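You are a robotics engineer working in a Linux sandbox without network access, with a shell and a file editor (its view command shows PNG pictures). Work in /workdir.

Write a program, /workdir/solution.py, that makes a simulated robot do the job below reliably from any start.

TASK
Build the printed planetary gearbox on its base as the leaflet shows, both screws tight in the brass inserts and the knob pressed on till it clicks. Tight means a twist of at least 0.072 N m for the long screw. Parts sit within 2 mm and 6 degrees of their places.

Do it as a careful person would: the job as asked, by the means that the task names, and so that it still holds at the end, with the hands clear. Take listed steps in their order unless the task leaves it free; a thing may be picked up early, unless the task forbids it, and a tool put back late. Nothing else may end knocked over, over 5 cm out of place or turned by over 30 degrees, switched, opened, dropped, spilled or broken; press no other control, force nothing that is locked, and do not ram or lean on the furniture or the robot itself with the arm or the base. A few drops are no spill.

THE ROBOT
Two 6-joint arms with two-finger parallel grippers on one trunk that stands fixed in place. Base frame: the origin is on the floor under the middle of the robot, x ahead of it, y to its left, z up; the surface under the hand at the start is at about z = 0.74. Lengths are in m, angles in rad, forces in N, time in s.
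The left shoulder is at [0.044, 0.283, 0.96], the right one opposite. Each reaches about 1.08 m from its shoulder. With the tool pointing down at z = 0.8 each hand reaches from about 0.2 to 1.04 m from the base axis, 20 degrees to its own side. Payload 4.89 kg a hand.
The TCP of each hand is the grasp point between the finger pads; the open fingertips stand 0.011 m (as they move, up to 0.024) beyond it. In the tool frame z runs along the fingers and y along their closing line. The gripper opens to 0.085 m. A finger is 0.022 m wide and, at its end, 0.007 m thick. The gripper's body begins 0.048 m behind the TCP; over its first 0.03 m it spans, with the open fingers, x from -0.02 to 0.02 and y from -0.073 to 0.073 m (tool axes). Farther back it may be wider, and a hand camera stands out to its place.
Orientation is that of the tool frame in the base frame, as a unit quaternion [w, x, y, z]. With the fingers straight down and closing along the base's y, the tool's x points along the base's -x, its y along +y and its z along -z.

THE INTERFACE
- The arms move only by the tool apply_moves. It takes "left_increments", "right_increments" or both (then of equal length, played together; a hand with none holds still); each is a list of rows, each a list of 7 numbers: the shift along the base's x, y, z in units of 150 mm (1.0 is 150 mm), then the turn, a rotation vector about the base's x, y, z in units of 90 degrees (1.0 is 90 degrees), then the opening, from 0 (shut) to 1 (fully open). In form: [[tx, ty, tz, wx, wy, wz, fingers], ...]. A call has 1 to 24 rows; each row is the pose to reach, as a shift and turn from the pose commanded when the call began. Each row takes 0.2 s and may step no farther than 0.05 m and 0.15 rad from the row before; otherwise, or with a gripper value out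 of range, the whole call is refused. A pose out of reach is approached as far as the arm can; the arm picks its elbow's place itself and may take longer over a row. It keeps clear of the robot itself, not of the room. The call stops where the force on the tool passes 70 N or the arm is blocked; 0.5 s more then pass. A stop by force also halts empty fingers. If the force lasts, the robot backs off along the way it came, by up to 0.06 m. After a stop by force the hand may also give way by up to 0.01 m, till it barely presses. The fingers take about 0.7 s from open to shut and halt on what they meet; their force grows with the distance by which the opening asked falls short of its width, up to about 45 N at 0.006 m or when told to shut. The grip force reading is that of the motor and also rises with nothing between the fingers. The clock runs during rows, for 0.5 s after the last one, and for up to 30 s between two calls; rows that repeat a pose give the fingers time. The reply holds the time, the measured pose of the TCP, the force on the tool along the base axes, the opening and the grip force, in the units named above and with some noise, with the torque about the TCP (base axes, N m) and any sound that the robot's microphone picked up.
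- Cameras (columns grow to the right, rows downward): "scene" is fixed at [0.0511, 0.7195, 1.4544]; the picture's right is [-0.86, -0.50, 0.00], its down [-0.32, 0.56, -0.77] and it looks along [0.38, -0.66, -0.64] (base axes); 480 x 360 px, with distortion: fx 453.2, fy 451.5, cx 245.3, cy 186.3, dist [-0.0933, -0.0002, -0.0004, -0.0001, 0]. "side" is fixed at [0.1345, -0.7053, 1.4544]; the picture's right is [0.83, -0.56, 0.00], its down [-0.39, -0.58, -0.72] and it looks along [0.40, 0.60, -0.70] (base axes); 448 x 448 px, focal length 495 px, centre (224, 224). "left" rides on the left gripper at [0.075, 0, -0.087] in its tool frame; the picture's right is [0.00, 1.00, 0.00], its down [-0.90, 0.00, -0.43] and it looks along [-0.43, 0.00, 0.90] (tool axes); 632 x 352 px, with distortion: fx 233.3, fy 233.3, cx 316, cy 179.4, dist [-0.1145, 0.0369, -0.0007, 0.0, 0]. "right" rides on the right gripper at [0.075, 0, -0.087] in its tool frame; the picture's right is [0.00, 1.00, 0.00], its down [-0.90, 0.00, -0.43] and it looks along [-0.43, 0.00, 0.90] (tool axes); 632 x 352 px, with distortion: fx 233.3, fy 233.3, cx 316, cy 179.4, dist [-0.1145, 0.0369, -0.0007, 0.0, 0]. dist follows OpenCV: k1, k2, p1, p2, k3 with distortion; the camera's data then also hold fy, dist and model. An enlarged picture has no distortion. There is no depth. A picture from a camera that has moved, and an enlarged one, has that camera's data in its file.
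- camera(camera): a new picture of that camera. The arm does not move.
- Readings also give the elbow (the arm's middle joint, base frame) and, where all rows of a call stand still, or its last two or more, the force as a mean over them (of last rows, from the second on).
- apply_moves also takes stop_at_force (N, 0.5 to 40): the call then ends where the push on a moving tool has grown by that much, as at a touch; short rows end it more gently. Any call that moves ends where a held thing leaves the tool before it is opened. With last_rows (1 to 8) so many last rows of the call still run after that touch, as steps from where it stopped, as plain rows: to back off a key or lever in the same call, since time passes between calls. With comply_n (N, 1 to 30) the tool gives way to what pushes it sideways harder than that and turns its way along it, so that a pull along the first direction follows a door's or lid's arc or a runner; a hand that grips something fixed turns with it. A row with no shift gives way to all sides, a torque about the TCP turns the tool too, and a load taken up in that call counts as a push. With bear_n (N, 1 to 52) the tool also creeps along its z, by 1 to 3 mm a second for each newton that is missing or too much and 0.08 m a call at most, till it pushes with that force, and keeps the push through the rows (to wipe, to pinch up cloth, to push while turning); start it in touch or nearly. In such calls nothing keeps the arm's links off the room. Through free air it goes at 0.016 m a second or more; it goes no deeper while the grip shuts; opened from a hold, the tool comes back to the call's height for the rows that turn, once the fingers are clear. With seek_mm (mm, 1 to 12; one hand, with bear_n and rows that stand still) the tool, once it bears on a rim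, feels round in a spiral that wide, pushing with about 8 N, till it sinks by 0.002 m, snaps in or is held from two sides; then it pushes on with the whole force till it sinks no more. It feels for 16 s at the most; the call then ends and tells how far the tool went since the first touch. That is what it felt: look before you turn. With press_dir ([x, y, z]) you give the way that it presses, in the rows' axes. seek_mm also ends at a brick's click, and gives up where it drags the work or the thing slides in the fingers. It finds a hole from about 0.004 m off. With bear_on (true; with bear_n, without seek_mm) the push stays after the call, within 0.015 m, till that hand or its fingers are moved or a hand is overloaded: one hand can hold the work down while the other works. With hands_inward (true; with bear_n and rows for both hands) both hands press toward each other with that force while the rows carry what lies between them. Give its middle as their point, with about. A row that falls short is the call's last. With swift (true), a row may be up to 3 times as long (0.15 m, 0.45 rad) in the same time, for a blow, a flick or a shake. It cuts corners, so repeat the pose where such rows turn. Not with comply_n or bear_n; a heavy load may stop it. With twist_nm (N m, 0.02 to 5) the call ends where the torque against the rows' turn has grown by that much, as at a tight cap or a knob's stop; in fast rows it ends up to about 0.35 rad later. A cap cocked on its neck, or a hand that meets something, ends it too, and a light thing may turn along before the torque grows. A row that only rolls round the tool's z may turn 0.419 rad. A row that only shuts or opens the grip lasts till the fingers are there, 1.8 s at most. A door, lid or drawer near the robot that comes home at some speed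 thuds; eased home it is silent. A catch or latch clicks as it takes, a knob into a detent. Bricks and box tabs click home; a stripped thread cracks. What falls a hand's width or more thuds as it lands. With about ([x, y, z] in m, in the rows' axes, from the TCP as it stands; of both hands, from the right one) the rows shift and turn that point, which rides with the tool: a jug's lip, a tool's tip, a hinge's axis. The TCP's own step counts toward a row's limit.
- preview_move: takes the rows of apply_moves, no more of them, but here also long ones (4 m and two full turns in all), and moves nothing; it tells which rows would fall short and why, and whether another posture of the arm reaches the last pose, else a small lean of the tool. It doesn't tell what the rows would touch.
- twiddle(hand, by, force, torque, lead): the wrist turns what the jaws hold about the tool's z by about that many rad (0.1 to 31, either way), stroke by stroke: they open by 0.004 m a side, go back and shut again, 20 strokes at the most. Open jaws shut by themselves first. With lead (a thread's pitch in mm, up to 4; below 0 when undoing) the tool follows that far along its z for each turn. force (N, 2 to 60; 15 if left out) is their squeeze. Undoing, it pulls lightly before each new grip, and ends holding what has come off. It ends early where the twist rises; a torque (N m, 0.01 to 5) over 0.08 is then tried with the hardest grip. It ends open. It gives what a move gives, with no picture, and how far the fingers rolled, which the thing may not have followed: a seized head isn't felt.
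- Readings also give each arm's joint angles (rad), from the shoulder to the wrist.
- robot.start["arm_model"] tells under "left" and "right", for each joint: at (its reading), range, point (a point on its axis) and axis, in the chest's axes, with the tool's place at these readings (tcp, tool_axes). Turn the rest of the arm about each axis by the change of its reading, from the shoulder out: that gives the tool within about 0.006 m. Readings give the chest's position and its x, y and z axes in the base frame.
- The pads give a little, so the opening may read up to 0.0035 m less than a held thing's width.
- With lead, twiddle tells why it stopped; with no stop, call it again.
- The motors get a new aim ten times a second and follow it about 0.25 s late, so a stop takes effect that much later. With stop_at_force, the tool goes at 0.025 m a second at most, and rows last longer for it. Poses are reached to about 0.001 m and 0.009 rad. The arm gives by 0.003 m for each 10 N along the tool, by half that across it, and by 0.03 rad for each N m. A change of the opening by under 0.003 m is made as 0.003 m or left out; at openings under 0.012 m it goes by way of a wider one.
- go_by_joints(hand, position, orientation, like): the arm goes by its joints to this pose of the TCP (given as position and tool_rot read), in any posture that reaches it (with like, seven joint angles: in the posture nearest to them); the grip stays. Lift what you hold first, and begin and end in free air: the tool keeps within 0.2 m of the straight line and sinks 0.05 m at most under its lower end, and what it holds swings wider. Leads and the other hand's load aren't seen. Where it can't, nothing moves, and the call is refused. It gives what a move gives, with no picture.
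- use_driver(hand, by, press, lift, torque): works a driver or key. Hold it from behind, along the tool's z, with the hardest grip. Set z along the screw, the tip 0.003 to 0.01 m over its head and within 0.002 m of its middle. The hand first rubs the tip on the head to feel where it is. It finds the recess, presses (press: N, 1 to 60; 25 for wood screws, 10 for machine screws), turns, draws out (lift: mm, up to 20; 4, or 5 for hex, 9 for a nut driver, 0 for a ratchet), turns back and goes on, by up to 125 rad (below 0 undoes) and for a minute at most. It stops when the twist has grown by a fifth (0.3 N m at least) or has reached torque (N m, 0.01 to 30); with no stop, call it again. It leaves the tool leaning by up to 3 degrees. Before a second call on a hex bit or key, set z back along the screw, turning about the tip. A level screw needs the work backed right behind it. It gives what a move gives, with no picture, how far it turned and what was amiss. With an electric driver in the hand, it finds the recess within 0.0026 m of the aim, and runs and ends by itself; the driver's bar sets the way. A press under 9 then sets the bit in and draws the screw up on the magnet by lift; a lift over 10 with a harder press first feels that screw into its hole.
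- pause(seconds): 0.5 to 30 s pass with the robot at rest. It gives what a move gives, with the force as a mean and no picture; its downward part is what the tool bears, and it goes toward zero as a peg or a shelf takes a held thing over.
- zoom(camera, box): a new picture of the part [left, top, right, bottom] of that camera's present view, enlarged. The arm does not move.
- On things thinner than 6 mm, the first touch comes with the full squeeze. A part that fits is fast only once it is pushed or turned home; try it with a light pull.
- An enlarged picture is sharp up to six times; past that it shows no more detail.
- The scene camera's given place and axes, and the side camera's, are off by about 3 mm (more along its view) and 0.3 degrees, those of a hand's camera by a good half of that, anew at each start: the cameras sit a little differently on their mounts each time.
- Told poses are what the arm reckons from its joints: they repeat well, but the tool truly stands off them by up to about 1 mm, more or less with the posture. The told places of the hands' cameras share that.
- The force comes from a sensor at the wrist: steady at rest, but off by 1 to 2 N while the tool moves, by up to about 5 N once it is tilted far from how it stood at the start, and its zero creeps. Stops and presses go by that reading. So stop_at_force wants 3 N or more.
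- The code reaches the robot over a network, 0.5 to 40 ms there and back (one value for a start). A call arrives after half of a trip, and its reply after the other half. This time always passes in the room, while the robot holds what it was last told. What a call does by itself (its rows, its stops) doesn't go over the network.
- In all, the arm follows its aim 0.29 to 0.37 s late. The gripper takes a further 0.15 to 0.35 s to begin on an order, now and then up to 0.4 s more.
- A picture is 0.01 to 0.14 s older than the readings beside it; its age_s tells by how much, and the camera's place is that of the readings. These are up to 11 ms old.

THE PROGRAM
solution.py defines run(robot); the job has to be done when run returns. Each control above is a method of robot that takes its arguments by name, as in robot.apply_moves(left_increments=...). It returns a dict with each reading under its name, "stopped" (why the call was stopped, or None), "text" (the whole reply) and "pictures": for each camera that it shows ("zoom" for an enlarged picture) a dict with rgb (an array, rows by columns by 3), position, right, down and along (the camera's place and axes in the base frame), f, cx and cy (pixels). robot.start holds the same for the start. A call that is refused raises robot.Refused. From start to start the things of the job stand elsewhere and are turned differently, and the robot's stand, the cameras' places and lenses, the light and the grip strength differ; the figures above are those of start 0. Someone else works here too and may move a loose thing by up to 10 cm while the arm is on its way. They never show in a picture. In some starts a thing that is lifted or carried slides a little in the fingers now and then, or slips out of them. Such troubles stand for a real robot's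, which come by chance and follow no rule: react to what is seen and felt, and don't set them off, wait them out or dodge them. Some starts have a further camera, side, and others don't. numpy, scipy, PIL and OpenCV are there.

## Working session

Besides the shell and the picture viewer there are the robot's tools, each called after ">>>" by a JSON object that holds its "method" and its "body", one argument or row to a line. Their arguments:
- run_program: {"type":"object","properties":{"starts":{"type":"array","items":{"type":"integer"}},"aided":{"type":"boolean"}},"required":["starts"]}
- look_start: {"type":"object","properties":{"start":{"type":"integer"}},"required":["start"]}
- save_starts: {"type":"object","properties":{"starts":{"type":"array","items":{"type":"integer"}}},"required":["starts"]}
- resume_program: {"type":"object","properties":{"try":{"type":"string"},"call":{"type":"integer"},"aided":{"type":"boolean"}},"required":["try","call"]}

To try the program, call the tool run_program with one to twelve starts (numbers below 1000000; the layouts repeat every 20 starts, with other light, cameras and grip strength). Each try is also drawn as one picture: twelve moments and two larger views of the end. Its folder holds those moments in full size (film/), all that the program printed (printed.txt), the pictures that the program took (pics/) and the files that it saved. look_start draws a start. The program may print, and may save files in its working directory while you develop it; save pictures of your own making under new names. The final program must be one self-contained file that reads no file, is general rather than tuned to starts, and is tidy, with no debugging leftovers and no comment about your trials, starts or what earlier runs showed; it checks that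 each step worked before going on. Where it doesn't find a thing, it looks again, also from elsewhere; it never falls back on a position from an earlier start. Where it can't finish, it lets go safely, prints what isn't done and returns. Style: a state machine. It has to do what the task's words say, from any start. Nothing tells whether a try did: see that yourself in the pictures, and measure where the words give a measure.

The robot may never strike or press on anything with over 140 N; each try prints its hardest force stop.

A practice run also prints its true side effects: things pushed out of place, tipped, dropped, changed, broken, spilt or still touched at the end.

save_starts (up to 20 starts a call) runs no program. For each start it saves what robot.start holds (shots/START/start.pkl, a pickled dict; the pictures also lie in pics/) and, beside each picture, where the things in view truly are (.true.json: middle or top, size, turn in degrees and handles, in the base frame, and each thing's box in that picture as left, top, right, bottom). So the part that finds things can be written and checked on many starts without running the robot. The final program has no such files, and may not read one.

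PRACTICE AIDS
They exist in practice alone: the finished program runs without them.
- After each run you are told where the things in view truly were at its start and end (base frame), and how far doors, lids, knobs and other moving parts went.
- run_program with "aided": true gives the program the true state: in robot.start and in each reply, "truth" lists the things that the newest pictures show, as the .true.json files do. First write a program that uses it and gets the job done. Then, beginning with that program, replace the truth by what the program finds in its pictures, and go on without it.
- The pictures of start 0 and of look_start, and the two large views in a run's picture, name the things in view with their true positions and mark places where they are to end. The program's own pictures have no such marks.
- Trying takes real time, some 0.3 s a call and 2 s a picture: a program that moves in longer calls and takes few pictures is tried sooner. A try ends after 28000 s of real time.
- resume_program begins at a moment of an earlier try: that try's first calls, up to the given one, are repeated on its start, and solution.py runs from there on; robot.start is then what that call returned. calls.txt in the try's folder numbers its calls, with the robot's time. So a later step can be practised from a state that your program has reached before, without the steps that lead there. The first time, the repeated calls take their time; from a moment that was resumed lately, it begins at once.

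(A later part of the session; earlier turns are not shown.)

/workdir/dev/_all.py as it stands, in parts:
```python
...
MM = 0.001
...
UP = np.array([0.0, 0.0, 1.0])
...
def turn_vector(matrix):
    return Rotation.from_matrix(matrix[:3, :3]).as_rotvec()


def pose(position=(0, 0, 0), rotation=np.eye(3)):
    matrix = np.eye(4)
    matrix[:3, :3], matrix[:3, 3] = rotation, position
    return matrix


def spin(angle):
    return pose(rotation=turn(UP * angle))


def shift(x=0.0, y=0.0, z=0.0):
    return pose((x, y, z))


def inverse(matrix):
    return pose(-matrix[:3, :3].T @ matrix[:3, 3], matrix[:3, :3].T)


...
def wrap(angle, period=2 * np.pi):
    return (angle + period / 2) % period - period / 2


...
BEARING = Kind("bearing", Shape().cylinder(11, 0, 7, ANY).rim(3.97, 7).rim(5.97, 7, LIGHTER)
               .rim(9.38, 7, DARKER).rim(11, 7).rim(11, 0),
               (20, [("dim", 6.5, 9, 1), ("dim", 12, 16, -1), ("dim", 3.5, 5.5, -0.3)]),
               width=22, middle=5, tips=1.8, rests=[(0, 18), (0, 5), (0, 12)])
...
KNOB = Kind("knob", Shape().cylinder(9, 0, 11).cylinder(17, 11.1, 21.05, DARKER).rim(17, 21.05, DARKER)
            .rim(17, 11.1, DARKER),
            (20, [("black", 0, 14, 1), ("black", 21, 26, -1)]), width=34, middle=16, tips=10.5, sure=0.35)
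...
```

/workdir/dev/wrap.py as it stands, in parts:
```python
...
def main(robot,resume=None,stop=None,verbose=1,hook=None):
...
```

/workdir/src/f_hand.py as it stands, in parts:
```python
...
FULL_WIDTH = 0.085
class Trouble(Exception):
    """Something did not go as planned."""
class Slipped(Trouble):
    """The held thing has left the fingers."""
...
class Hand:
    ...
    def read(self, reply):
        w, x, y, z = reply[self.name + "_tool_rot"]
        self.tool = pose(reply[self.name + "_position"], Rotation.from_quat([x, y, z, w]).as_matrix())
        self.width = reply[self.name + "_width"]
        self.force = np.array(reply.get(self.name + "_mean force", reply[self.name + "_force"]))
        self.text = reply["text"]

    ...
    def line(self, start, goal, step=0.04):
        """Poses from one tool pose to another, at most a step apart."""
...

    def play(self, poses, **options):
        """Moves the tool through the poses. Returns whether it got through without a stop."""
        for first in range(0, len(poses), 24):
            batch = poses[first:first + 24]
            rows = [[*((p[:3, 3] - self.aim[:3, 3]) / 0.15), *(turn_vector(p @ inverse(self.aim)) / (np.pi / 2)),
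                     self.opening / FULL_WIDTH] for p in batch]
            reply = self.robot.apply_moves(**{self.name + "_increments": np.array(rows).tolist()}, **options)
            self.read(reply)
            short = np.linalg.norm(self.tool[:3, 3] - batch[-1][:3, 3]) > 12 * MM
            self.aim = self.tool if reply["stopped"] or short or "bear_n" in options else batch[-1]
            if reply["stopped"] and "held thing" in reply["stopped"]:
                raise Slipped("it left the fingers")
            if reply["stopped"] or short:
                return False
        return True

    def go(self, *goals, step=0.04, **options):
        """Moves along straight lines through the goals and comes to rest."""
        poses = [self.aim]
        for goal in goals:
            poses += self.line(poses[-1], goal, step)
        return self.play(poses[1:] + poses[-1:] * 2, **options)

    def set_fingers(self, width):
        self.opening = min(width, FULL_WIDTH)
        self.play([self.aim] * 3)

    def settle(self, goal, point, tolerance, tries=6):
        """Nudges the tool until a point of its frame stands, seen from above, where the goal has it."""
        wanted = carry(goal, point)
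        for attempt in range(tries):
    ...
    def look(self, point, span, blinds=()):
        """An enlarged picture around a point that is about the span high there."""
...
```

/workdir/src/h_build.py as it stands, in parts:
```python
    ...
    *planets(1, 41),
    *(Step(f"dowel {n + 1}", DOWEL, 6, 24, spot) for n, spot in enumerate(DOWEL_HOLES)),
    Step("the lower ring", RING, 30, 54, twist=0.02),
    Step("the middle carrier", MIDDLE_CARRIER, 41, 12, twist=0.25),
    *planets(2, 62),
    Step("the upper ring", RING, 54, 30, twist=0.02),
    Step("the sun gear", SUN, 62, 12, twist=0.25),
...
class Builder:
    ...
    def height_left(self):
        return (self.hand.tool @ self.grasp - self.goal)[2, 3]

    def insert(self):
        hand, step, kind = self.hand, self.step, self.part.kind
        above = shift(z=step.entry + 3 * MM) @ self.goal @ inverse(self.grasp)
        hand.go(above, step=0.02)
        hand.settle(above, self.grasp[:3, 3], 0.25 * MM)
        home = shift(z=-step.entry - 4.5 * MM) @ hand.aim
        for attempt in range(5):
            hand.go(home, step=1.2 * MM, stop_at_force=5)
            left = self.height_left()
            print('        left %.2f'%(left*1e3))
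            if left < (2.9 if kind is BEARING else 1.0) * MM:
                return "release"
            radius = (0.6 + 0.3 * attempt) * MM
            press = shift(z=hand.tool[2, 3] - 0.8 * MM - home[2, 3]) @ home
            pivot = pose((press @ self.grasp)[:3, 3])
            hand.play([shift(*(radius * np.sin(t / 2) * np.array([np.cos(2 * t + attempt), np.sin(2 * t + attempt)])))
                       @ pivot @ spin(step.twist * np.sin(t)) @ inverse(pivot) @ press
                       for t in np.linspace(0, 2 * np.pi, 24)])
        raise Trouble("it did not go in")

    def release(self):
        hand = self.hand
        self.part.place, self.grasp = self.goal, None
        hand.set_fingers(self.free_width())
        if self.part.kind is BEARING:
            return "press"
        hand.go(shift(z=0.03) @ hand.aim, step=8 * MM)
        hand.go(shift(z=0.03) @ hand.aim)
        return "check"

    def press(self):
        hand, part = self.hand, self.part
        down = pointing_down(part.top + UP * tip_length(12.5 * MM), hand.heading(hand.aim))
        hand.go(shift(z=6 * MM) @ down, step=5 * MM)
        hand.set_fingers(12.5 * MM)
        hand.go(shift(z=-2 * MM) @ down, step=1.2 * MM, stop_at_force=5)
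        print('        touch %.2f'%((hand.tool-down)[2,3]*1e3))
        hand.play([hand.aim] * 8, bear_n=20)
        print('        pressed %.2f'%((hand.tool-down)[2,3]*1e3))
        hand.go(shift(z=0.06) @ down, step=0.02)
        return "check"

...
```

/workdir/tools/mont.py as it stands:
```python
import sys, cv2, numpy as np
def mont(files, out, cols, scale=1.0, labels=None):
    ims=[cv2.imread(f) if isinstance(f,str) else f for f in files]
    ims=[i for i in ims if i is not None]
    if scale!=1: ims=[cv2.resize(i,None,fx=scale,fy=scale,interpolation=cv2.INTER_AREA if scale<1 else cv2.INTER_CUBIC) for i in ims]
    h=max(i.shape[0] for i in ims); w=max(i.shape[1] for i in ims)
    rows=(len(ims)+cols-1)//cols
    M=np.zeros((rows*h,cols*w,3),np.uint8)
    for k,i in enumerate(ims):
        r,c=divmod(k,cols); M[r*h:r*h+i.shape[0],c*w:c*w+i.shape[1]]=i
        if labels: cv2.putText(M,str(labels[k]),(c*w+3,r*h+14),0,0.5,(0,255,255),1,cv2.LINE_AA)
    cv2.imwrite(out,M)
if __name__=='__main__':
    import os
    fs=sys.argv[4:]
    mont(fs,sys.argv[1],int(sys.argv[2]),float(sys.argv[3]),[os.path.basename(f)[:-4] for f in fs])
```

```bash
cd /workdir; cat runs/016_start0/log.txt | cut -c1-170 | head -60; diff <(head -146 runs/016_start0/calls.txt) <(head -146 runs/014_start0/calls.txt) | head -40
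```

```text
== check [planet 3 of stage 1] call 146 t=0 real 0
    check          #147 [ 408.73  -13.86  781.70] yaw  -52.5 tilt  0.0 share 0.07  moved  1.22 -1.79  0.59
== choose [dowel 1] call 147 t=0 real 1
== pick [dowel 1] call 147 t=0 real 2
    pick           #151 [ 320.19 -169.57  745.90] yaw  -80.7 tilt  0.1 share 0.78  moved -0.74  0.84 -1.02
      go<pick              #152 r [ 320.50 -170.20  859.40] yaw   15.4 tilt  0.6 err   0.3  -0.6  10.1 F   0.5  -0.5   1.2 w 14.0 
      settle<pick          #153 r [ 319.80 -169.40  852.40] yaw   15.4 tilt  0.6 err  -0.1  -0.3  10.1 F  -0.4  -0.3   0.1 w 14.0 
      go<pick              #154 r [ 320.70 -168.70  832.70] yaw   15.4 tilt  0.6 err   0.8   0.4  10.4 F   0.1  -0.6   0.7 w 14.0 
      set_fingers<pick     #155 r [ 320.70 -168.70  832.80] yaw   15.4 tilt  0.6 err   0.8   0.4  10.5 F   0.1  -0.6   0.8 w 4.8 
      go<pick              #156 r [ 319.90 -169.30  872.40] yaw   15.4 tilt  0.6 err   0.0  -0.2  10.1 F   0.0  -0.6   0.3 w 4.8 
      go<pick              #157 r [ 319.90 -169.50  907.80] yaw   15.4 tilt  0.6 err   0.0  -0.4  10.5 F  -0.0  -0.6   1.1 w 4.8 
    measure_grasp  #158 [ 319.33 -170.32  820.94] yaw  -80.7 tilt  0.6 share 0.75  moved  0.09 -0.44  0.04
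== carry [dowel 1] call 158 t=262 real 20
    measure_grasp  #160 [ 382.88   25.67  825.30] yaw  -78.9 tilt  0.6 share 0.75  moved -0.26  0.02 -0.03
    measure_stack  #161 [ 395.68   -2.43  740.04] yaw   71.1 tilt  0.0 share 0.96  moved -0.76 -0.08 -0.07
== insert [dowel 1] call 161 t=265 real 24
      go<insert            #162 r [ 382.40   26.00  870.60] yaw   17.1 tilt  0.9 err   0.1  -0.1  10.7 F  -0.3   0.2   1.1 w 4.8 
      settle<insert        #163 r [ 382.20   26.80  862.60] yaw   17.1 tilt  0.9 err   0.4   0.1  10.1 F   0.4  -0.9   1.0 w 4.8 
      settle<insert        #164 r [ 382.20   26.90  860.70] yaw   17.1 tilt  0.9 err   0.6   0.1  10.1 F   0.4  -0.8   1.0 w 4.8 
      settle<insert        #165 r [ 382.20   26.90  860.40] yaw   17.1 tilt  0.9 err   0.9   0.1  10.3 F   0.5  -0.7   0.9 w 4.8 
      settle<insert        #166 r [ 381.20   27.00  860.20] yaw   17.1 tilt  0.9 err   0.2   0.2  10.4 F  -0.2  -0.2   0.2 w 4.8 
      settle<insert        #167 r [ 381.20   27.00  860.20] yaw   17.1 tilt  0.9 err  -0.2   0.3  10.6 F  -0.0  -0.0   0.6 w 4.8 
      settle<insert        #168 r [ 382.40   26.60  859.90] yaw   17.1 tilt  0.9 err   0.5   0.0  10.5 F  -0.4  -0.6   0.3 w 4.8 
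      #169 apply_moves: stopped in row 22 (right hand): the force on the tool changed by as much as was asked; the commanded pose now lies on the row's line, as far along
      go<insert            #169 r [ 381.80   26.80  836.80] yaw   17.1 tilt  0.9 err  -0.1   0.2  15.9 F   0.1  -0.1   1.2 w 4.8 STOP
        left 3.85
      insert               #170 r [ 382.00   26.40  836.70] yaw   17.1 tilt  0.6 err   0.1  -0.2   0.7 F   0.5  -0.1   3.7 w 4.8 
      #171 apply_moves: stopped in row 3 (right hand): the force on the tool changed by as much as was asked; the commanded pose now lies on the row's line, as far along 
      go<insert            #171 r [ 382.00   26.50  836.70] yaw   17.1 tilt  0.6 err   0.1  -0.1  15.8 F   0.6  -0.1   1.3 w 4.8 STOP
        left 3.75
      insert               #172 r [ 382.00   26.20  836.60] yaw   17.1 tilt  0.8 err   0.1  -0.4   0.7 F   0.3  -1.4   3.6 w 4.8 
      #173 apply_moves: stopped in row 4 (right hand): the force on the tool changed by as much as was asked; the commanded pose now lies on the row's line, as far along 
      go<insert            #173 r [ 382.00   26.20  836.60] yaw   17.1 tilt  0.8 err   0.1  -0.4  15.7 F   0.3  -0.9   1.7 w 4.8 STOP
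        left 3.65
      insert               #174 r [ 382.00   26.60  836.60] yaw   17.1 tilt  0.6 err   0.1   0.0   0.8 F   0.3  -0.3   3.5 w 4.8 
      #175 apply_moves: stopped in row 4 (right hand): the force on the tool changed by as much as was asked; the commanded pose now lies on the row's line, as far along 
      go<insert            #175 r [ 382.00   26.50  836.60] yaw   17.1 tilt  0.6 err   0.1  -0.1  15.7 F   1.0  -0.1   0.8 w 4.8 STOP
        left 3.65
      insert               #176 r [ 381.70   26.80  836.60] yaw   16.6 tilt  0.6 err  -0.2   0.2   0.8 F   0.6  -1.3   4.0 w 4.8 
      #177 apply_moves: stopped in row 4 (right hand): the force on the tool changed by as much as was asked; the commanded pose now lies on the row's line, as far along 
      go<insert            #177 r [ 381.60   26.70  836.60] yaw   16.6 tilt  0.6 err  -0.3   0.1  15.7 F   1.1  -0.5   1.8 w 4.8 STOP
        left 3.65
      insert               #178 r [ 382.00   26.80  836.60] yaw   17.1 tilt  0.6 err   0.1   0.2   0.8 F   1.2  -0.9   3.5 w 4.8 
Traceback (most recent call last):
  File "/workdir/dev/wrap.py", line 91, in main
    try: B.run(state)
         ~~~~~^^^^^^^
  File "/workdir/dev/_all.py", line 1197, in run
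    state = getattr(self, state)()
  File "/workdir/dev/wrap.py", line 83, in f
    out=fn(self)
  File "/workdir/dev/_all.py", line 1158, in insert
    raise Trouble("it did not go in")
gearbox.Trouble: it did not go in
END index 5 calls 178 real 84 cpu 2 Trouble('it did not go in')
76,146c76,146
< 76 128.8 s apply_moves
< 77 130.5 s apply_moves
< 78 132.4 s apply_moves
< 79 133.7 s apply_moves
< 80 133.7 s zoom
< 81 140.3 s apply_moves
< 82 140.3 s zoom
< 83 142.4 s apply_moves
< 84 142.4 s zoom
< 85 144.0 s apply_moves
< 86 145.5 s apply_moves
< 87 147.6 s apply_moves
< 88 149.5 s apply_moves
< 89 151.7 s apply_moves
< 90 153.2 s apply_moves
< 91 153.2 s zoom
< 92 156.1 s apply_moves
< 93 156.2 s zoom
< 94 159.4 s apply_moves
< 95 159.4 s zoom
< 96 161.0 s apply_moves
< 97 162.4 s apply_moves
< 98 163.9 s apply_moves
< 99 165.7 s apply_moves
< 100 167.4 s apply_moves
< 101 169.2 s apply_moves
< 102 170.5 s apply_moves
< 103 170.6 s zoom
< 104 177.1 s apply_moves
< 105 177.1 s zoom
< 106 179.0 s apply_moves
< 107 179.1 s zoom
< 108 180.6 s apply_moves
< 109 182.7 s apply_moves
< 110 184.6 s apply_moves
< 111 186.9 s apply_moves
< 112 188.3 s apply_moves
< 113 188.4 s zoom
< 114 190.8 s apply_moves
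```

View /workdir/runs/016_start0/film.png

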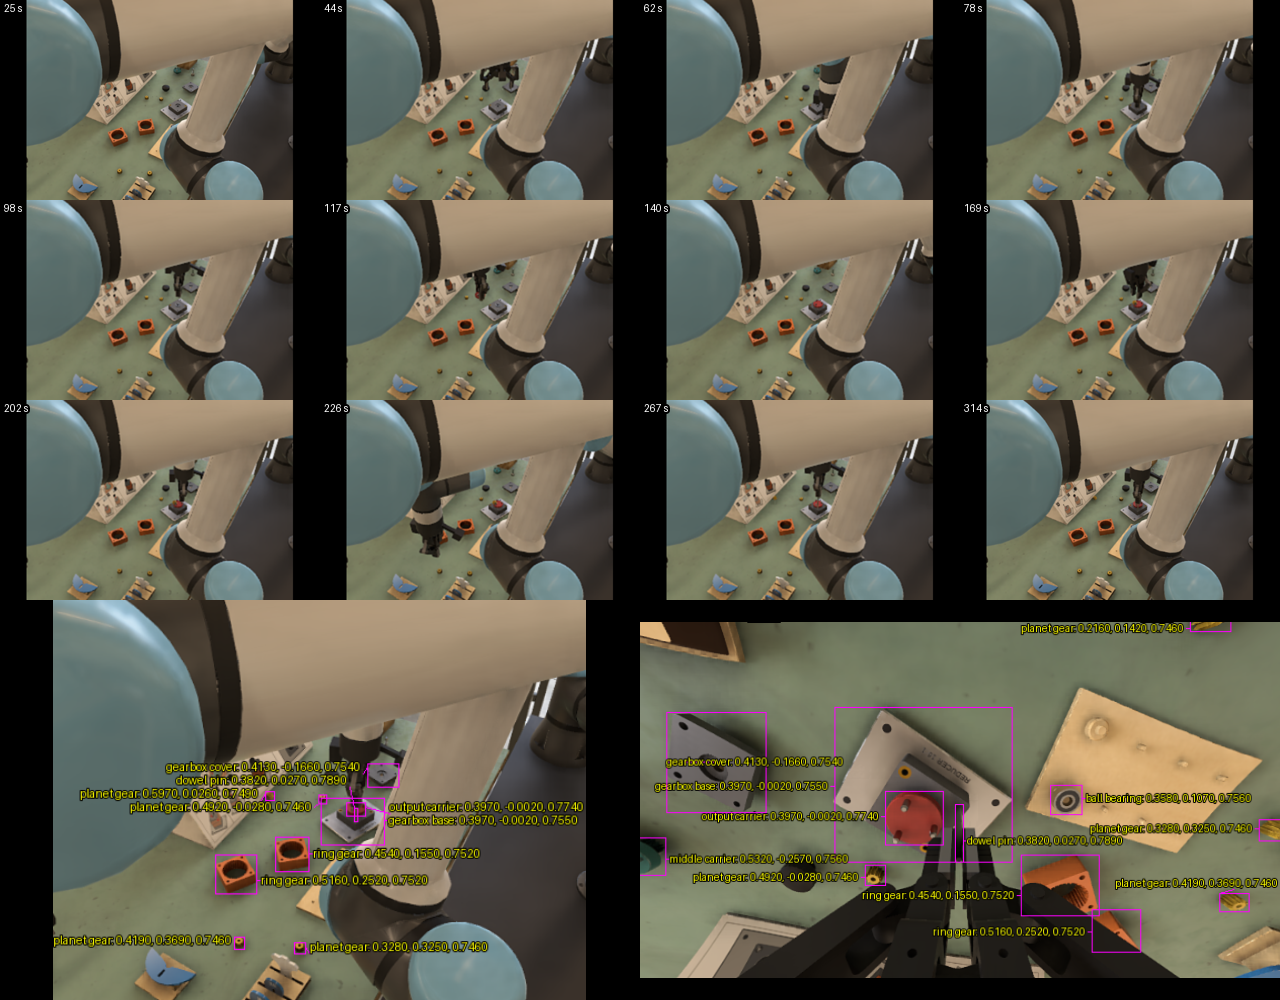

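```bash
cd /workdir; grep -h "stopped in" runs/016_start0/log.txt | head -2; grep -h "#55\|#56" runs/014_start0/log.txt; cat tools/last.sh; cat dev/truth.py; ls runs/016_start0; cat runs/016_start0/printed.txt | tail -5
```

```text
      #169 apply_moves: stopped in row 22 (right hand): the force on the tool changed by as much as was asked; the commanded pose now lies on the row's line, as far along as the tool got
      #171 apply_moves: stopped in row 3 (right hand): the force on the tool changed by as much as was asked; the commanded pose now lies on the row's line, as far along as the tool got
      press                #55 r [ 396.70   -1.90  797.20] yaw   18.8 tilt  0.4 err   0.3   0.3   1.7 F  -2.6  -3.7  18.5 w 13.2 
      go<press             #56 r [ 395.70   -2.80  849.40] yaw   18.8 tilt  0.5 err  -0.7  -0.6  -8.1 F  -0.0  -0.8  -0.3 w 12.8 STOP
#!/bin/bash
ls -d /workdir/runs/* | tail -${1:-1}
import pickle,json,glob,numpy as np
def things(s):
    T={}
    for f in sorted(glob.glob(f'/workdir/shots/{s%20}/pics/*.true.json')):
        for t in json.load(open(f))['things']:
            if 'centre' in t: T[tuple(t['centre'])]=t
    return list(T.values())
calls.txt
film
film.png
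fits0.jpg
log.txt
pics
printed.txt
room146.pkl
solution.py
state0146.pkl
state0147.pkl
state0158.pkl
state0161.pkl
END index 5 calls 178 real 84 cpu 2 Trouble('it did not go in')
```

```bash
cd /workdir; ls runs/*/ | head -80; ls *.png *.jpg 2>/dev/null; ls dev tools; cat shots/0/pics/*right*.true.json | head -60
```

```text
runs/002_start0/:
calls.txt
film
film.png
pics
printed.txt
solution.py

runs/003_start0/:
calls.txt
film
film.png
pics
printed.txt
solution.py

runs/004_start0/:
calls.txt
film
film.png
pics
printed.txt
solution.py

runs/005_start0/:
calls.txt
film
film.png
pics
printed.txt
solution.py

runs/006_start0/:
calib.pkl
calls.txt
film
film.png
pics
printed.txt
solution.py

runs/007_start0/:
calls.txt
film
film.png
pics
printed.txt
solution.py

runs/008_start0/:
calls.txt
film
film.png
pics
printed.txt
solution.py

runs/009_start21/:
calls.txt
film
film.png
pics
printed.txt
solution.py

runs/009_start22/:
calls.txt
film
film.png
pics
printed.txt
solution.py

runs/009_start23/:
calls.txt
film
film.png
pics
printed.txt
solution.py
dev:
__pycache__
_all.py
ba0.py
col0.py
dv.py
lib0.py
m1.py
m2.py
m3.py
m4.py
t_cal.py
t_cal2.py
t_survey.py
truth.py
vis0.py
wrap.py

tools:
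__pycache__
last.sh
mont.py
{"time_s": 0.0, "things": [{"name": "gearbox base", "centre": [0.396, -0.002, 0.755], "size": [0.12, 0.09, 0.03], "yaw": -109.0, "tilt": 0, "foot_top_z": [0.74, 0.77]}, {"name": "planet gear", "centre": [0.419, 0.369, 0.746], "size": [0.017, 0.017, 0.012], "yaw": -156.0, "tilt": 0, "foot_top_z": [0.74, 0.752]}, {"name": "planet gear", "centre": [0.328, 0.325, 0.746], "size": [0.017, 0.017, 0.012], "yaw": -124.0, "tilt": 0, "foot_top_z": [0.74, 0.752]}, {"name": "planet gear", "centre": [0.216, 0.142, 0.746], "size": [0.017, 0.017, 0.012], "yaw": -154.0, "tilt": 0, "foot_top_z": [0.74, 0.752]}, {"name": "planet gear", "centre": [0.554, -0.005, 0.746], "size": [0.017, 0.017, 0.012], "yaw": -128.0, "tilt": 0, "foot_top_z": [0.74, 0.752], "box": [539, 9, 560, 27]}, {"name": "planet gear", "centre": [0.492, -0.028, 0.746], "size": [0.017, 0.017, 0.012], "yaw": -65.0, "tilt": 0, "foot_top_z": [0.74, 0.752]}, {"name": "planet gear", "centre": [0.237, -0.007, 0.746], "size": [0.017, 0.017, 0.012], "yaw": 8.0, "tilt": 0, "foot_top_z": [0.74, 0.752]}, {"name": "ball bearing", "centre": [0.302, 0.107, 0.756], "size": [0.022, 0.022, 0.007], "yaw": -90.0, "tilt": 0, "foot_top_z": [0.753, 0.76]}, {"name": "ball bearing", "centre": [0.358, 0.107, 0.756], "size": [0.022, 0.022, 0.007], "yaw": -90.0, "tilt": 0, "foot_top_z": [0.753, 0.76]}, {"name": "output carrier", "centre": [0.256, -0.088, 0.757], "size": [0.04, 0.04, 0.035], "yaw": 56.0, "tilt": 0, "foot_top_z": [0.74, 0.775]}, {"name": "middle carrier", "centre": [0.532, -0.257, 0.756], "size": [0.04, 0.04, 0.032], "yaw": -15.0, "tilt": 0, "foot_top_z": [0.74, 0.772], "box": [358, -4, 390, 11]}, {"name": "sun gear", "centre": [0.454, -0.277, 0.761], "size": [0.017, 0.017, 0.042], "yaw": -143.0, "tilt": 0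, "foot_top_z": [0.74, 0.782]}, {"name": "dowel pin", "centre": [0.321, -0.17, 0.785], "size": [0.005, 0.005, 0.078], "yaw": -81.0, "tilt": 0, "foot_top_z": [0.746, 0.824]}, {"name": "dowel pin", "centre": [0.326, -0.204, 0.785], "size": [0.005, 0.005, 0.078], "yaw": -81.0, "tilt": 0, "foot_top_z": [0.746, 0.824]}, {"name": "ring gear", "centre": [0.454, 0.155, 0.752], "size": [0.058, 0.058, 0.024], "yaw": 43.0, "tilt": 0, "foot_top_z": [0.74, 0.764]}, {"name": "ring gear", "centre": [0.516, 0.252, 0.752], "size": [0.058, 0.058, 0.024], "yaw": -31.0, "tilt": 0, "foot_top_z": [0.74, 0.764]}]}
```

```bash
cd /workdir; ls runs/00[1-4]_start0/pics/*.png; ls /tmp/*.png /tmp/*.jpg 2>/dev/null | head -50
```

```text
runs/002_start0/pics/000_left.png
runs/002_start0/pics/000_right.png
runs/002_start0/pics/000_scene.png
runs/002_start0/pics/000_side.png
runs/002_start0/pics/002_left.png
runs/002_start0/pics/003_zoom.png
runs/002_start0/pics/004_zoom.png
runs/002_start0/pics/005_zoom.png
runs/002_start0/pics/006_zoom.png
runs/002_start0/pics/007_zoom.png
runs/002_start0/pics/008_zoom.png
runs/002_start0/pics/009_zoom.png
runs/002_start0/pics/010_zoom.png
runs/002_start0/pics/011_zoom.png
runs/002_start0/pics/012_zoom.png
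runs/003_start0/pics/000_left.png
runs/003_start0/pics/000_right.png
runs/003_start0/pics/000_scene.png
runs/003_start0/pics/000_side.png
runs/003_start0/pics/002_left.png
runs/003_start0/pics/007_zoom.png
runs/003_start0/pics/008_zoom.png
runs/003_start0/pics/010_zoom.png
runs/003_start0/pics/011_zoom.png
runs/003_start0/pics/013_zoom.png
runs/003_start0/pics/014_zoom.png
runs/003_start0/pics/017_zoom.png
runs/003_start0/pics/018_zoom.png
runs/003_start0/pics/020_zoom.png
runs/003_start0/pics/021_zoom.png
runs/004_start0/pics/000_left.png
runs/004_start0/pics/000_right.png
runs/004_start0/pics/000_scene.png
runs/004_start0/pics/000_side.png
runs/004_start0/pics/005_zoom.png
runs/004_start0/pics/007_zoom.png
runs/004_start0/pics/011_zoom.png
runs/004_start0/pics/013_zoom.png
runs/004_start0/pics/017_zoom.png
runs/004_start0/pics/019_zoom.png
runs/004_start0/pics/023_zoom.png
runs/004_start0/pics/025_zoom.png
runs/004_start0/pics/029_zoom.png
runs/004_start0/pics/031_zoom.png
runs/004_start0/pics/035_zoom.png
runs/004_start0/pics/037_zoom.png
runs/004_start0/pics/041_zoom.png
runs/004_start0/pics/043_zoom.png
runs/004_start0/pics/047_zoom.png
runs/004_start0/pics/049_zoom.png
runs/004_start0/pics/053_zoom.png
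runs/004_start0/pics/055_zoom.png
```

```bash
cd /workdir; python tools/mont.py /tmp/leaf.jpg 3 0.8 runs/002_start0/pics/0*_zoom.png runs/002_start0/pics/002_left.png
```

```text
(no output)
```

View /tmp/leaf.jpg

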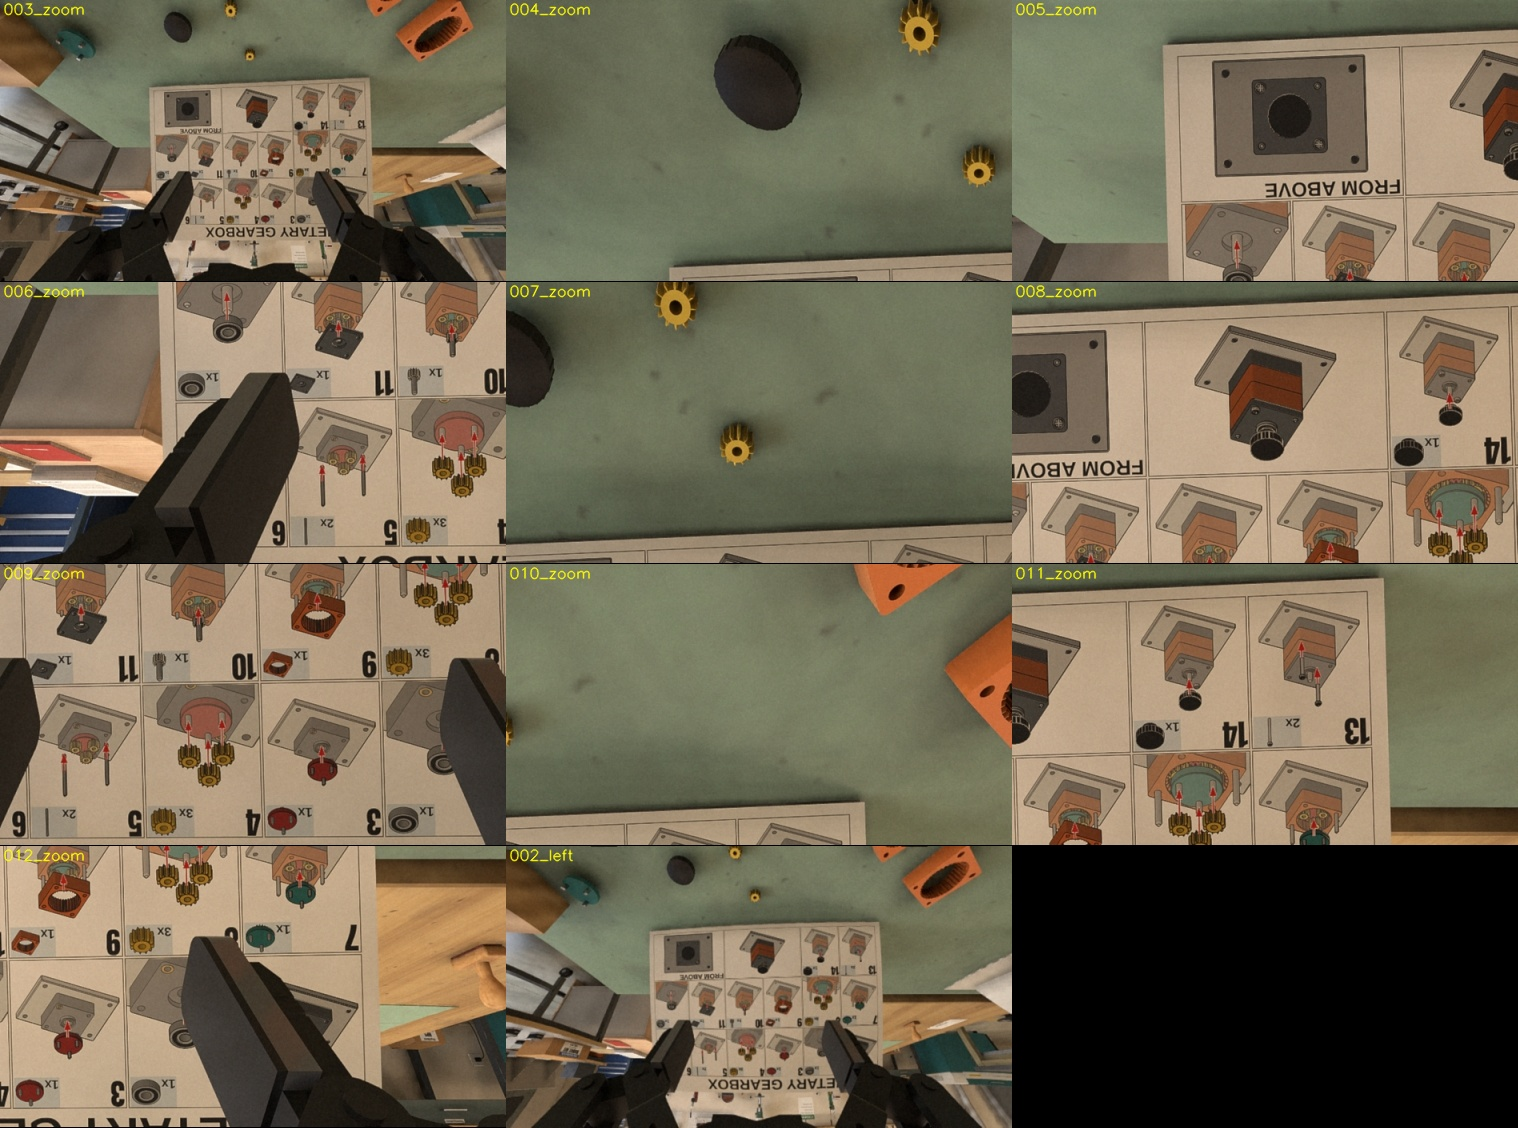

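```bash
cd /workdir; python - <<'E'
p='src/f_hand.py'; s=open(p).read()
a=s.index('    def play('); b=s.index('    def set_fingers(')
s=s[:a]+'''    def play(self, poses, **options):
        """Moves the tool through the poses. Returns whether it got through without a stop."""
        for first in range(0, len(poses), 24):
            batch = poses[first:first + 24]
            rows = [[*((p[:3, 3] - self.aim[:3, 3]) / 0.15), *(turn_vector(p @ inverse(self.aim)) / (np.pi / 2)),
                     self.opening / FULL_WIDTH] for p in batch]
            reply = self.robot.apply_moves(**{self.name + "_increments": np.array(rows).tolist()}, **options)
            self.read(reply)
            self.aim = batch[-1]
            if reply["stopped"]:
                self.aim = min(batch, key=lambda p: np.linalg.norm(p - self.tool))
                self.aim = shift(z=(self.tool - self.aim)[2, 3]) @ self.aim
                if "held thing" in reply["stopped"]:
                    raise Slipped("it left the fingers")
                return False
        return True

    def go(self, *goals, step=0.04, **options):
        """Moves along straight lines through the goals and comes to rest. Returns whether it got there."""
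        poses = [self.aim]
        for goal in goals:
            poses += self.line(poses[-1], goal, step)
        arrived = self.play(poses[1:] + poses[-1:] * 2, **options)
        error = self.tool - self.aim
        if np.linalg.norm(self.force) < 2.5 and (np.linalg.norm(error[:3, 3]) > 1.5 * MM
                                                 or np.linalg.norm(error[:3, :3]) > 0.025):
            self.aim = self.tool
        return arrived and np.linalg.norm(error[:3, 3]) < 12 * MM

'''+s[b:]
open(p,'w').write(s)
p='src/h_build.py'; s=open(p).read()
s=s.replace('DOWEL, 6, 24, spot','DOWEL, 10, 20, spot').replace('RING, 30, 54,','RING, 30, 58,').replace('RING, 54, 30,','RING, 54, 34,')
a=s.index('    def insert(self):'); b=s.index('    def release(self):')
s=s[:a]+'''    def insert(self):
        hand, step, kind = self.hand, self.step, self.part.kind
        above = shift(z=step.entry + 3 * MM) @ self.goal @ inverse(self.grasp)
        hand.go(above, step=0.02)
        hand.settle(above, self.grasp[:3, 3], 0.25 * MM)
        home = shift(z=-step.entry - 8 * MM) @ hand.aim
        for attempt in range(6):
            hand.go(home, step=1.5 * MM, stop_at_force=5)
            left = self.height_left()
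            print('        left %.2f'%(left*1e3))
            if left < (2.9 if kind is BEARING else 1.2) * MM:
                return "release"
            if kind is KNOB and left < 9 * MM:
                hand.play([hand.aim] * 12, bear_n=35)
                print('        left %.2f'%(self.height_left()*1e3))
                hand.aim = shift(z=-0.3 * MM * hand.force[2]) @ hand.tool
                hand.go(hand.tool, step=3 * MM)
                return "release"
            if kind is BEARING and attempt == 0:
                hand.play([hand.aim] * 4, bear_n=8, seek_mm=2)
                hand.aim = shift(z=-0.3 * MM * hand.force[2]) @ hand.tool
                hand.go(hand.tool)
                print('        left %.2f'%(self.height_left()*1e3))
                if self.height_left() < 2.9 * MM:
                    return "release"
                continue
            radius = (0.6 + 0.3 * attempt) * MM
            press = shift(z=hand.tool[2, 3] - 1.0 * MM - home[2, 3]) @ home
            pivot = pose((press @ self.grasp)[:3, 3])
            hand.play([shift(*(radius * np.sin(t / 2) * np.array([np.cos(2 * t + attempt), np.sin(2 * t + attempt)])))
                       @ pivot @ spin(step.twist * np.sin(t)) @ inverse(pivot) @ press
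                       for t in np.linspace(0, 2 * np.pi, 24)])
        hand.look(self.base.top + UP * 0.04, 0.12)
        raise Trouble("it did not go in")

'''+s[b:]
s=s.replace('''        hand.go(shift(z=-2 * MM) @ down, step=1.2 * MM, stop_at_force=5)''','''        hand.go(shift(z=-5 * MM) @ down, step=1.5 * MM, stop_at_force=5)''')
s=s.replace('''        hand.play([hand.aim] * 8, bear_n=20)
''','''        hand.go(shift(z=-5 * MM) @ hand.aim, step=2 * MM)
''')
open(p,'w').write(s)
E
cat > solution.py <<'E'
import sys; sys.path.insert(0,'/workdir/dev')
import wrap
def run(robot):
    wrap.main(robot)
E
python -c "
import sys; sys.path.insert(0,'dev'); import dv"
```

```text
(no output)
```

>>> {"method": "run_program", "body": {
  "starts": [0,4,7,8]
}}

```text
start 0: the program ran to its end; ended at 393 s after 219 calls; force stops 0; side effects: gear ring0 is still touched; picture: runs/017_start0/film.png
truly, at the start (base frame, m): gearbox base middle [0.396, -0.002, 0.755], turned -109.0 degrees; planet gear middle [0.419, 0.369, 0.746], turned -156.0 degrees; planet gear middle [0.328, 0.325, 0.746], turned -124.0 degrees; planet gear middle [0.216, 0.142, 0.746], turned -154.0 degrees; planet gear middle [0.554, -0.005, 0.746], turned -128.0 degrees; planet gear middle [0.492, -0.028, 0.746], turned -65.0 degrees; planet gear middle [0.237, -0.007, 0.746], turned 8.0 degrees; ball bearing middle [0.302, 0.107, 0.756], turned -90.0 degrees; ball bearing middle [0.358, 0.107, 0.756], turned -90.0 degrees; output carrier middle [0.256, -0.088, 0.757], turned 56.0 degrees; middle carrier middle [0.532, -0.257, 0.756], turned -15.0 degrees; sun gear middle [0.454, -0.277, 0.761], turned -143.0 degrees; dowel pin middle [0.321, -0.17, 0.785], turned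 -81.0 degrees; dowel pin middle [0.326, -0.204, 0.785], turned -81.0 degrees; ring gear middle [0.454, 0.155, 0.752], turned 43.0 degrees; ring gear middle [0.516, 0.252, 0.752], turned -31.0 degrees
truly, at the end (base frame, m): gearbox base middle [0.396, -0.003, 0.755], turned -109.0 degrees; planet gear middle [0.419, 0.369, 0.746], turned -156.0 degrees; planet gear middle [0.328, 0.325, 0.746], turned -124.0 degrees; planet gear middle [0.397, 0.016, 0.786], turned -73.0 degrees; planet gear middle [0.554, -0.005, 0.746], turned -128.0 degrees; planet gear middle [0.384, -0.006, 0.789], turned -29.0 degrees; planet gear middle [0.409, -0.007, 0.79], turned -67.0 degrees; ball bearing middle [0.397, -0.002, 0.771], turned -84.0 degrees; ball bearing middle [0.358, 0.107, 0.756], turned -90.0 degrees; output carrier middle [0.397, -0.001, 0.776], turned 88.0 degrees; middle carrier middle [0.532, -0.257, 0.756], turned -15.0 degrees; sun gear middle [0.454, -0.277, 0.761], turned -143.0 degrees; dowel pin middle [0.382, 0.026, 0.789], turned -78.0 degrees; dowel pin middle [0.41, -0.031, 0.789], turned -77.0 degrees; ring gear middle [0.396, -0.002, 0.803], turned 71.0 degrees; ring gear middle [0.516, 0.252, 0.752], turned -31.0 degrees
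END index 7 calls 219 real 501 cpu 50 Trouble('it did not go in')

start 4: the program ran to its end; ended at 223 s after 124 calls; force stops 0; side effects: none; picture: runs/017_start4/film.png
truly, at the start (base frame, m): gearbox base middle [0.411, -0.112, 0.755], turned -105.0 degrees; planet gear middle [0.283, 0.167, 0.746], turned -50.0 degrees; planet gear middle [0.25, 0.116, 0.746], turned -132.0 degrees; planet gear middle [0.226, -0.17, 0.746], turned -67.0 degrees; planet gear middle [0.254, 0.019, 0.746], turned 42.0 degrees; planet gear middle [0.216, -0.042, 0.746], turned 132.0 degrees; planet gear middle [0.525, -0.158, 0.746], turned -52.0 degrees; ball bearing middle [0.338, -0.004, 0.756], turned -89.0 degrees; ball bearing middle [0.394, -0.003, 0.756], turned -89.0 degrees; output carrier middle [0.309, -0.161, 0.757], turned 171.0 degrees; middle carrier middle [0.285, -0.085, 0.756], turned 8.0 degrees; sun gear middle [0.421, -0.333, 0.761], turned -167.0 degrees; dowel pin middle [0.36, -0.25, 0.785], turned -90.0 degrees; dowel pin middle [0.36, -0.285, 0.785], turned -90.0 degrees; ring gear middle [0.491, 0.026, 0.752], turned 62.0 degrees; ring gear middle [0.453, 0.2, 0.752], turned -16.0 degrees
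truly, at the end (base frame, m): gearbox base middle [0.411, -0.112, 0.755], turned -105.0 degrees; planet gear middle [0.424, -0.104, 0.787], turned -42.0 degrees; planet gear middle [0.226, -0.17, 0.746], turned -67.0 degrees; planet gear middle [0.254, 0.019, 0.746], turned 42.0 degrees; planet gear middle [0.579, -0.082, 0.746], turned -49.0 degrees; ball bearing middle [0.411, -0.112, 0.769], turned -89.0 degrees; ball bearing middle [0.394, -0.003, 0.756], turned -89.0 degrees; output carrier middle [0.411, -0.112, 0.774], turned 151.0 degrees; middle carrier middle [0.285, -0.085, 0.756], turned 8.0 degrees; sun gear middle [0.421, -0.333, 0.761], turned -167.0 degrees; dowel pin middle [0.36, -0.25, 0.785], turned -90.0 degrees; dowel pin middle [0.36, -0.285, 0.785], turned -90.0 degrees; ring gear middle [0.491, 0.026, 0.752], turned 62.0 degrees; ring gear middle [0.453, 0.2, 0.752], turned -16.0 degrees; gearbox cover middle [0.438, -0.237, 0.754], turned -63.0 degrees; long screw middle [0.36, -0.32, 0.778], turned -90.0 degrees
END index 4 calls 124 real 266 cpu 41 Trouble('the fingers did not close on the part')

start 7: the program ran to its end; ended at 383 s after 221 calls; force stops 0; side effects: gear ring0 is still touched; picture: runs/017_start7/film.png
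truly, at the start (base frame, m): gearbox base middle [0.429, -0.065, 0.755], turned -75.0 degrees; planet gear middle [0.336, -0.129, 0.746], turned 159.0 degrees; planet gear middle [0.413, 0.281, 0.746], turned 53.0 degrees; planet gear middle [0.635, -0.021, 0.746], turned 70.0 degrees; planet gear middle [0.55, 0.265, 0.746], turned 102.0 degrees; planet gear middle [0.512, 0.138, 0.746], turned 25.0 degrees; planet gear middle [0.32, -0.016, 0.746], turned -96.0 degrees; ball bearing middle [0.338, 0.056, 0.756], turned -93.0 degrees; ball bearing middle [0.394, 0.053, 0.756], turned -93.0 degrees; output carrier middle [0.577, 0.007, 0.757], turned 174.0 degrees; middle carrier middle [0.278, -0.099, 0.756], turned -8.0 degrees; sun gear middle [0.572, -0.106, 0.761], turned 6.0 degrees; dowel pin middle [0.41, -0.186, 0.785], turned -85.0 degrees; dowel pin middle [0.413, -0.221, 0.785], turned -85.0 degrees; ring gear middle [0.492, 0.061, 0.752], turned -83.0 degrees; ring gear middle [0.471, 0.195, 0.752], turned -86.0 degrees
truly, at the end (base frame, m): gearbox base middle [0.429, -0.066, 0.755], turned -75.0 degrees; planet gear middle [0.438, -0.075, 0.79], turned -122.0 degrees; planet gear middle [0.413, 0.281, 0.746], turned 53.0 degrees; planet gear middle [0.416, -0.063, 0.789], turned 84.0 degrees; planet gear middle [0.55, 0.265, 0.746], turned 102.0 degrees; planet gear middle [0.512, 0.138, 0.746], turned 25.0 degrees; planet gear middle [0.438, -0.049, 0.786], turned -48.0 degrees; ball bearing middle [0.429, -0.065, 0.771], turned -93.0 degrees; ball bearing middle [0.394, 0.053, 0.756], turned -93.0 degrees; output carrier middle [0.43, -0.064, 0.776], turned -179.0 degrees; middle carrier middle [0.278, -0.099, 0.756], turned -8.0 degrees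; sun gear middle [0.572, -0.106, 0.761], turned 6.0 degrees; dowel pin middle [0.401, -0.05, 0.789], turned -99.0 degrees; dowel pin middle [0.456, -0.082, 0.789], turned -88.0 degrees; ring gear middle [0.429, -0.066, 0.803], turned -75.0 degrees; ring gear middle [0.471, 0.195, 0.752], turned -86.0 degrees
END index 7 calls 221 real 478 cpu 47 Trouble('it did not go in')

start 8: the program ran to its end; ended at 92 s after 40 calls; force stops 0; side effects: none; picture: runs/017_start8/film.png
truly, at the start (base frame, m): gearbox base middle [0.45, -0.008, 0.755], turned -92.0 degrees; planet gear middle [0.477, 0.283, 0.746], turned -167.0 degrees; planet gear middle [0.56, 0.15, 0.746], turned 43.0 degrees; planet gear middle [0.476, 0.108, 0.746], turned 99.0 degrees; planet gear middle [0.517, 0.101, 0.746], turned -70.0 degrees; planet gear middle [0.362, -0.088, 0.746], turned 126.0 degrees; planet gear middle [0.327, 0.282, 0.746], turned 75.0 degrees; ball bearing middle [0.35, 0.096, 0.756], turned -84.0 degrees; ball bearing middle [0.406, 0.102, 0.756], turned -84.0 degrees; output carrier middle [0.307, -0.1, 0.757], turned 87.0 degrees; middle carrier middle [0.591, -0.083, 0.756], turned -29.0 degrees; sun gear middle [0.594, -0.22, 0.761], turned -110.0 degrees; dowel pin middle [0.434, -0.174, 0.785], turned -94.0 degrees; dowel pin middle [0.432, -0.209, 0.785], turned -94.0 degrees; ring gear middle [0.565, 0.012, 0.752], turned -86.0 degrees; ring gear middle [0.543, 0.222, 0.752], turned 9.0 degrees
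truly, at the end (base frame, m): gearbox base middle [0.45, -0.008, 0.755], turned -92.0 degrees; planet gear middle [0.477, 0.283, 0.746], turned -167.0 degrees; planet gear middle [0.56, 0.15, 0.746], turned 43.0 degrees; planet gear middle [0.476, 0.108, 0.746], turned 99.0 degrees; planet gear middle [0.517, 0.101, 0.746], turned -70.0 degrees; planet gear middle [0.362, -0.088, 0.746], turned 126.0 degrees; planet gear middle [0.327, 0.282, 0.746], turned 75.0 degrees; ball bearing middle [0.35, 0.096, 0.756], turned -84.0 degrees; ball bearing middle [0.455, 0.103, 0.743], turned 135.0 degrees; output carrier middle [0.307, -0.1, 0.757], turned 87.0 degrees; middle carrier middle [0.591, -0.083, 0.756], turned -29.0 degrees; sun gear middle [0.594, -0.22, 0.761], turned -110.0 degrees; dowel pin middle [0.434, -0.174, 0.785], turned -94.0 degrees; dowel pin middle [0.432, -0.209, 0.785], turned -94.0 degrees; ring gear middle [0.565, 0.012, 0.752], turned -86.0 degrees; ring gear middle [0.543, 0.222, 0.752], turned 9.0 degrees
END index 0 calls 40 real 132 cpu 31 Slipped('it left the fingers')
```

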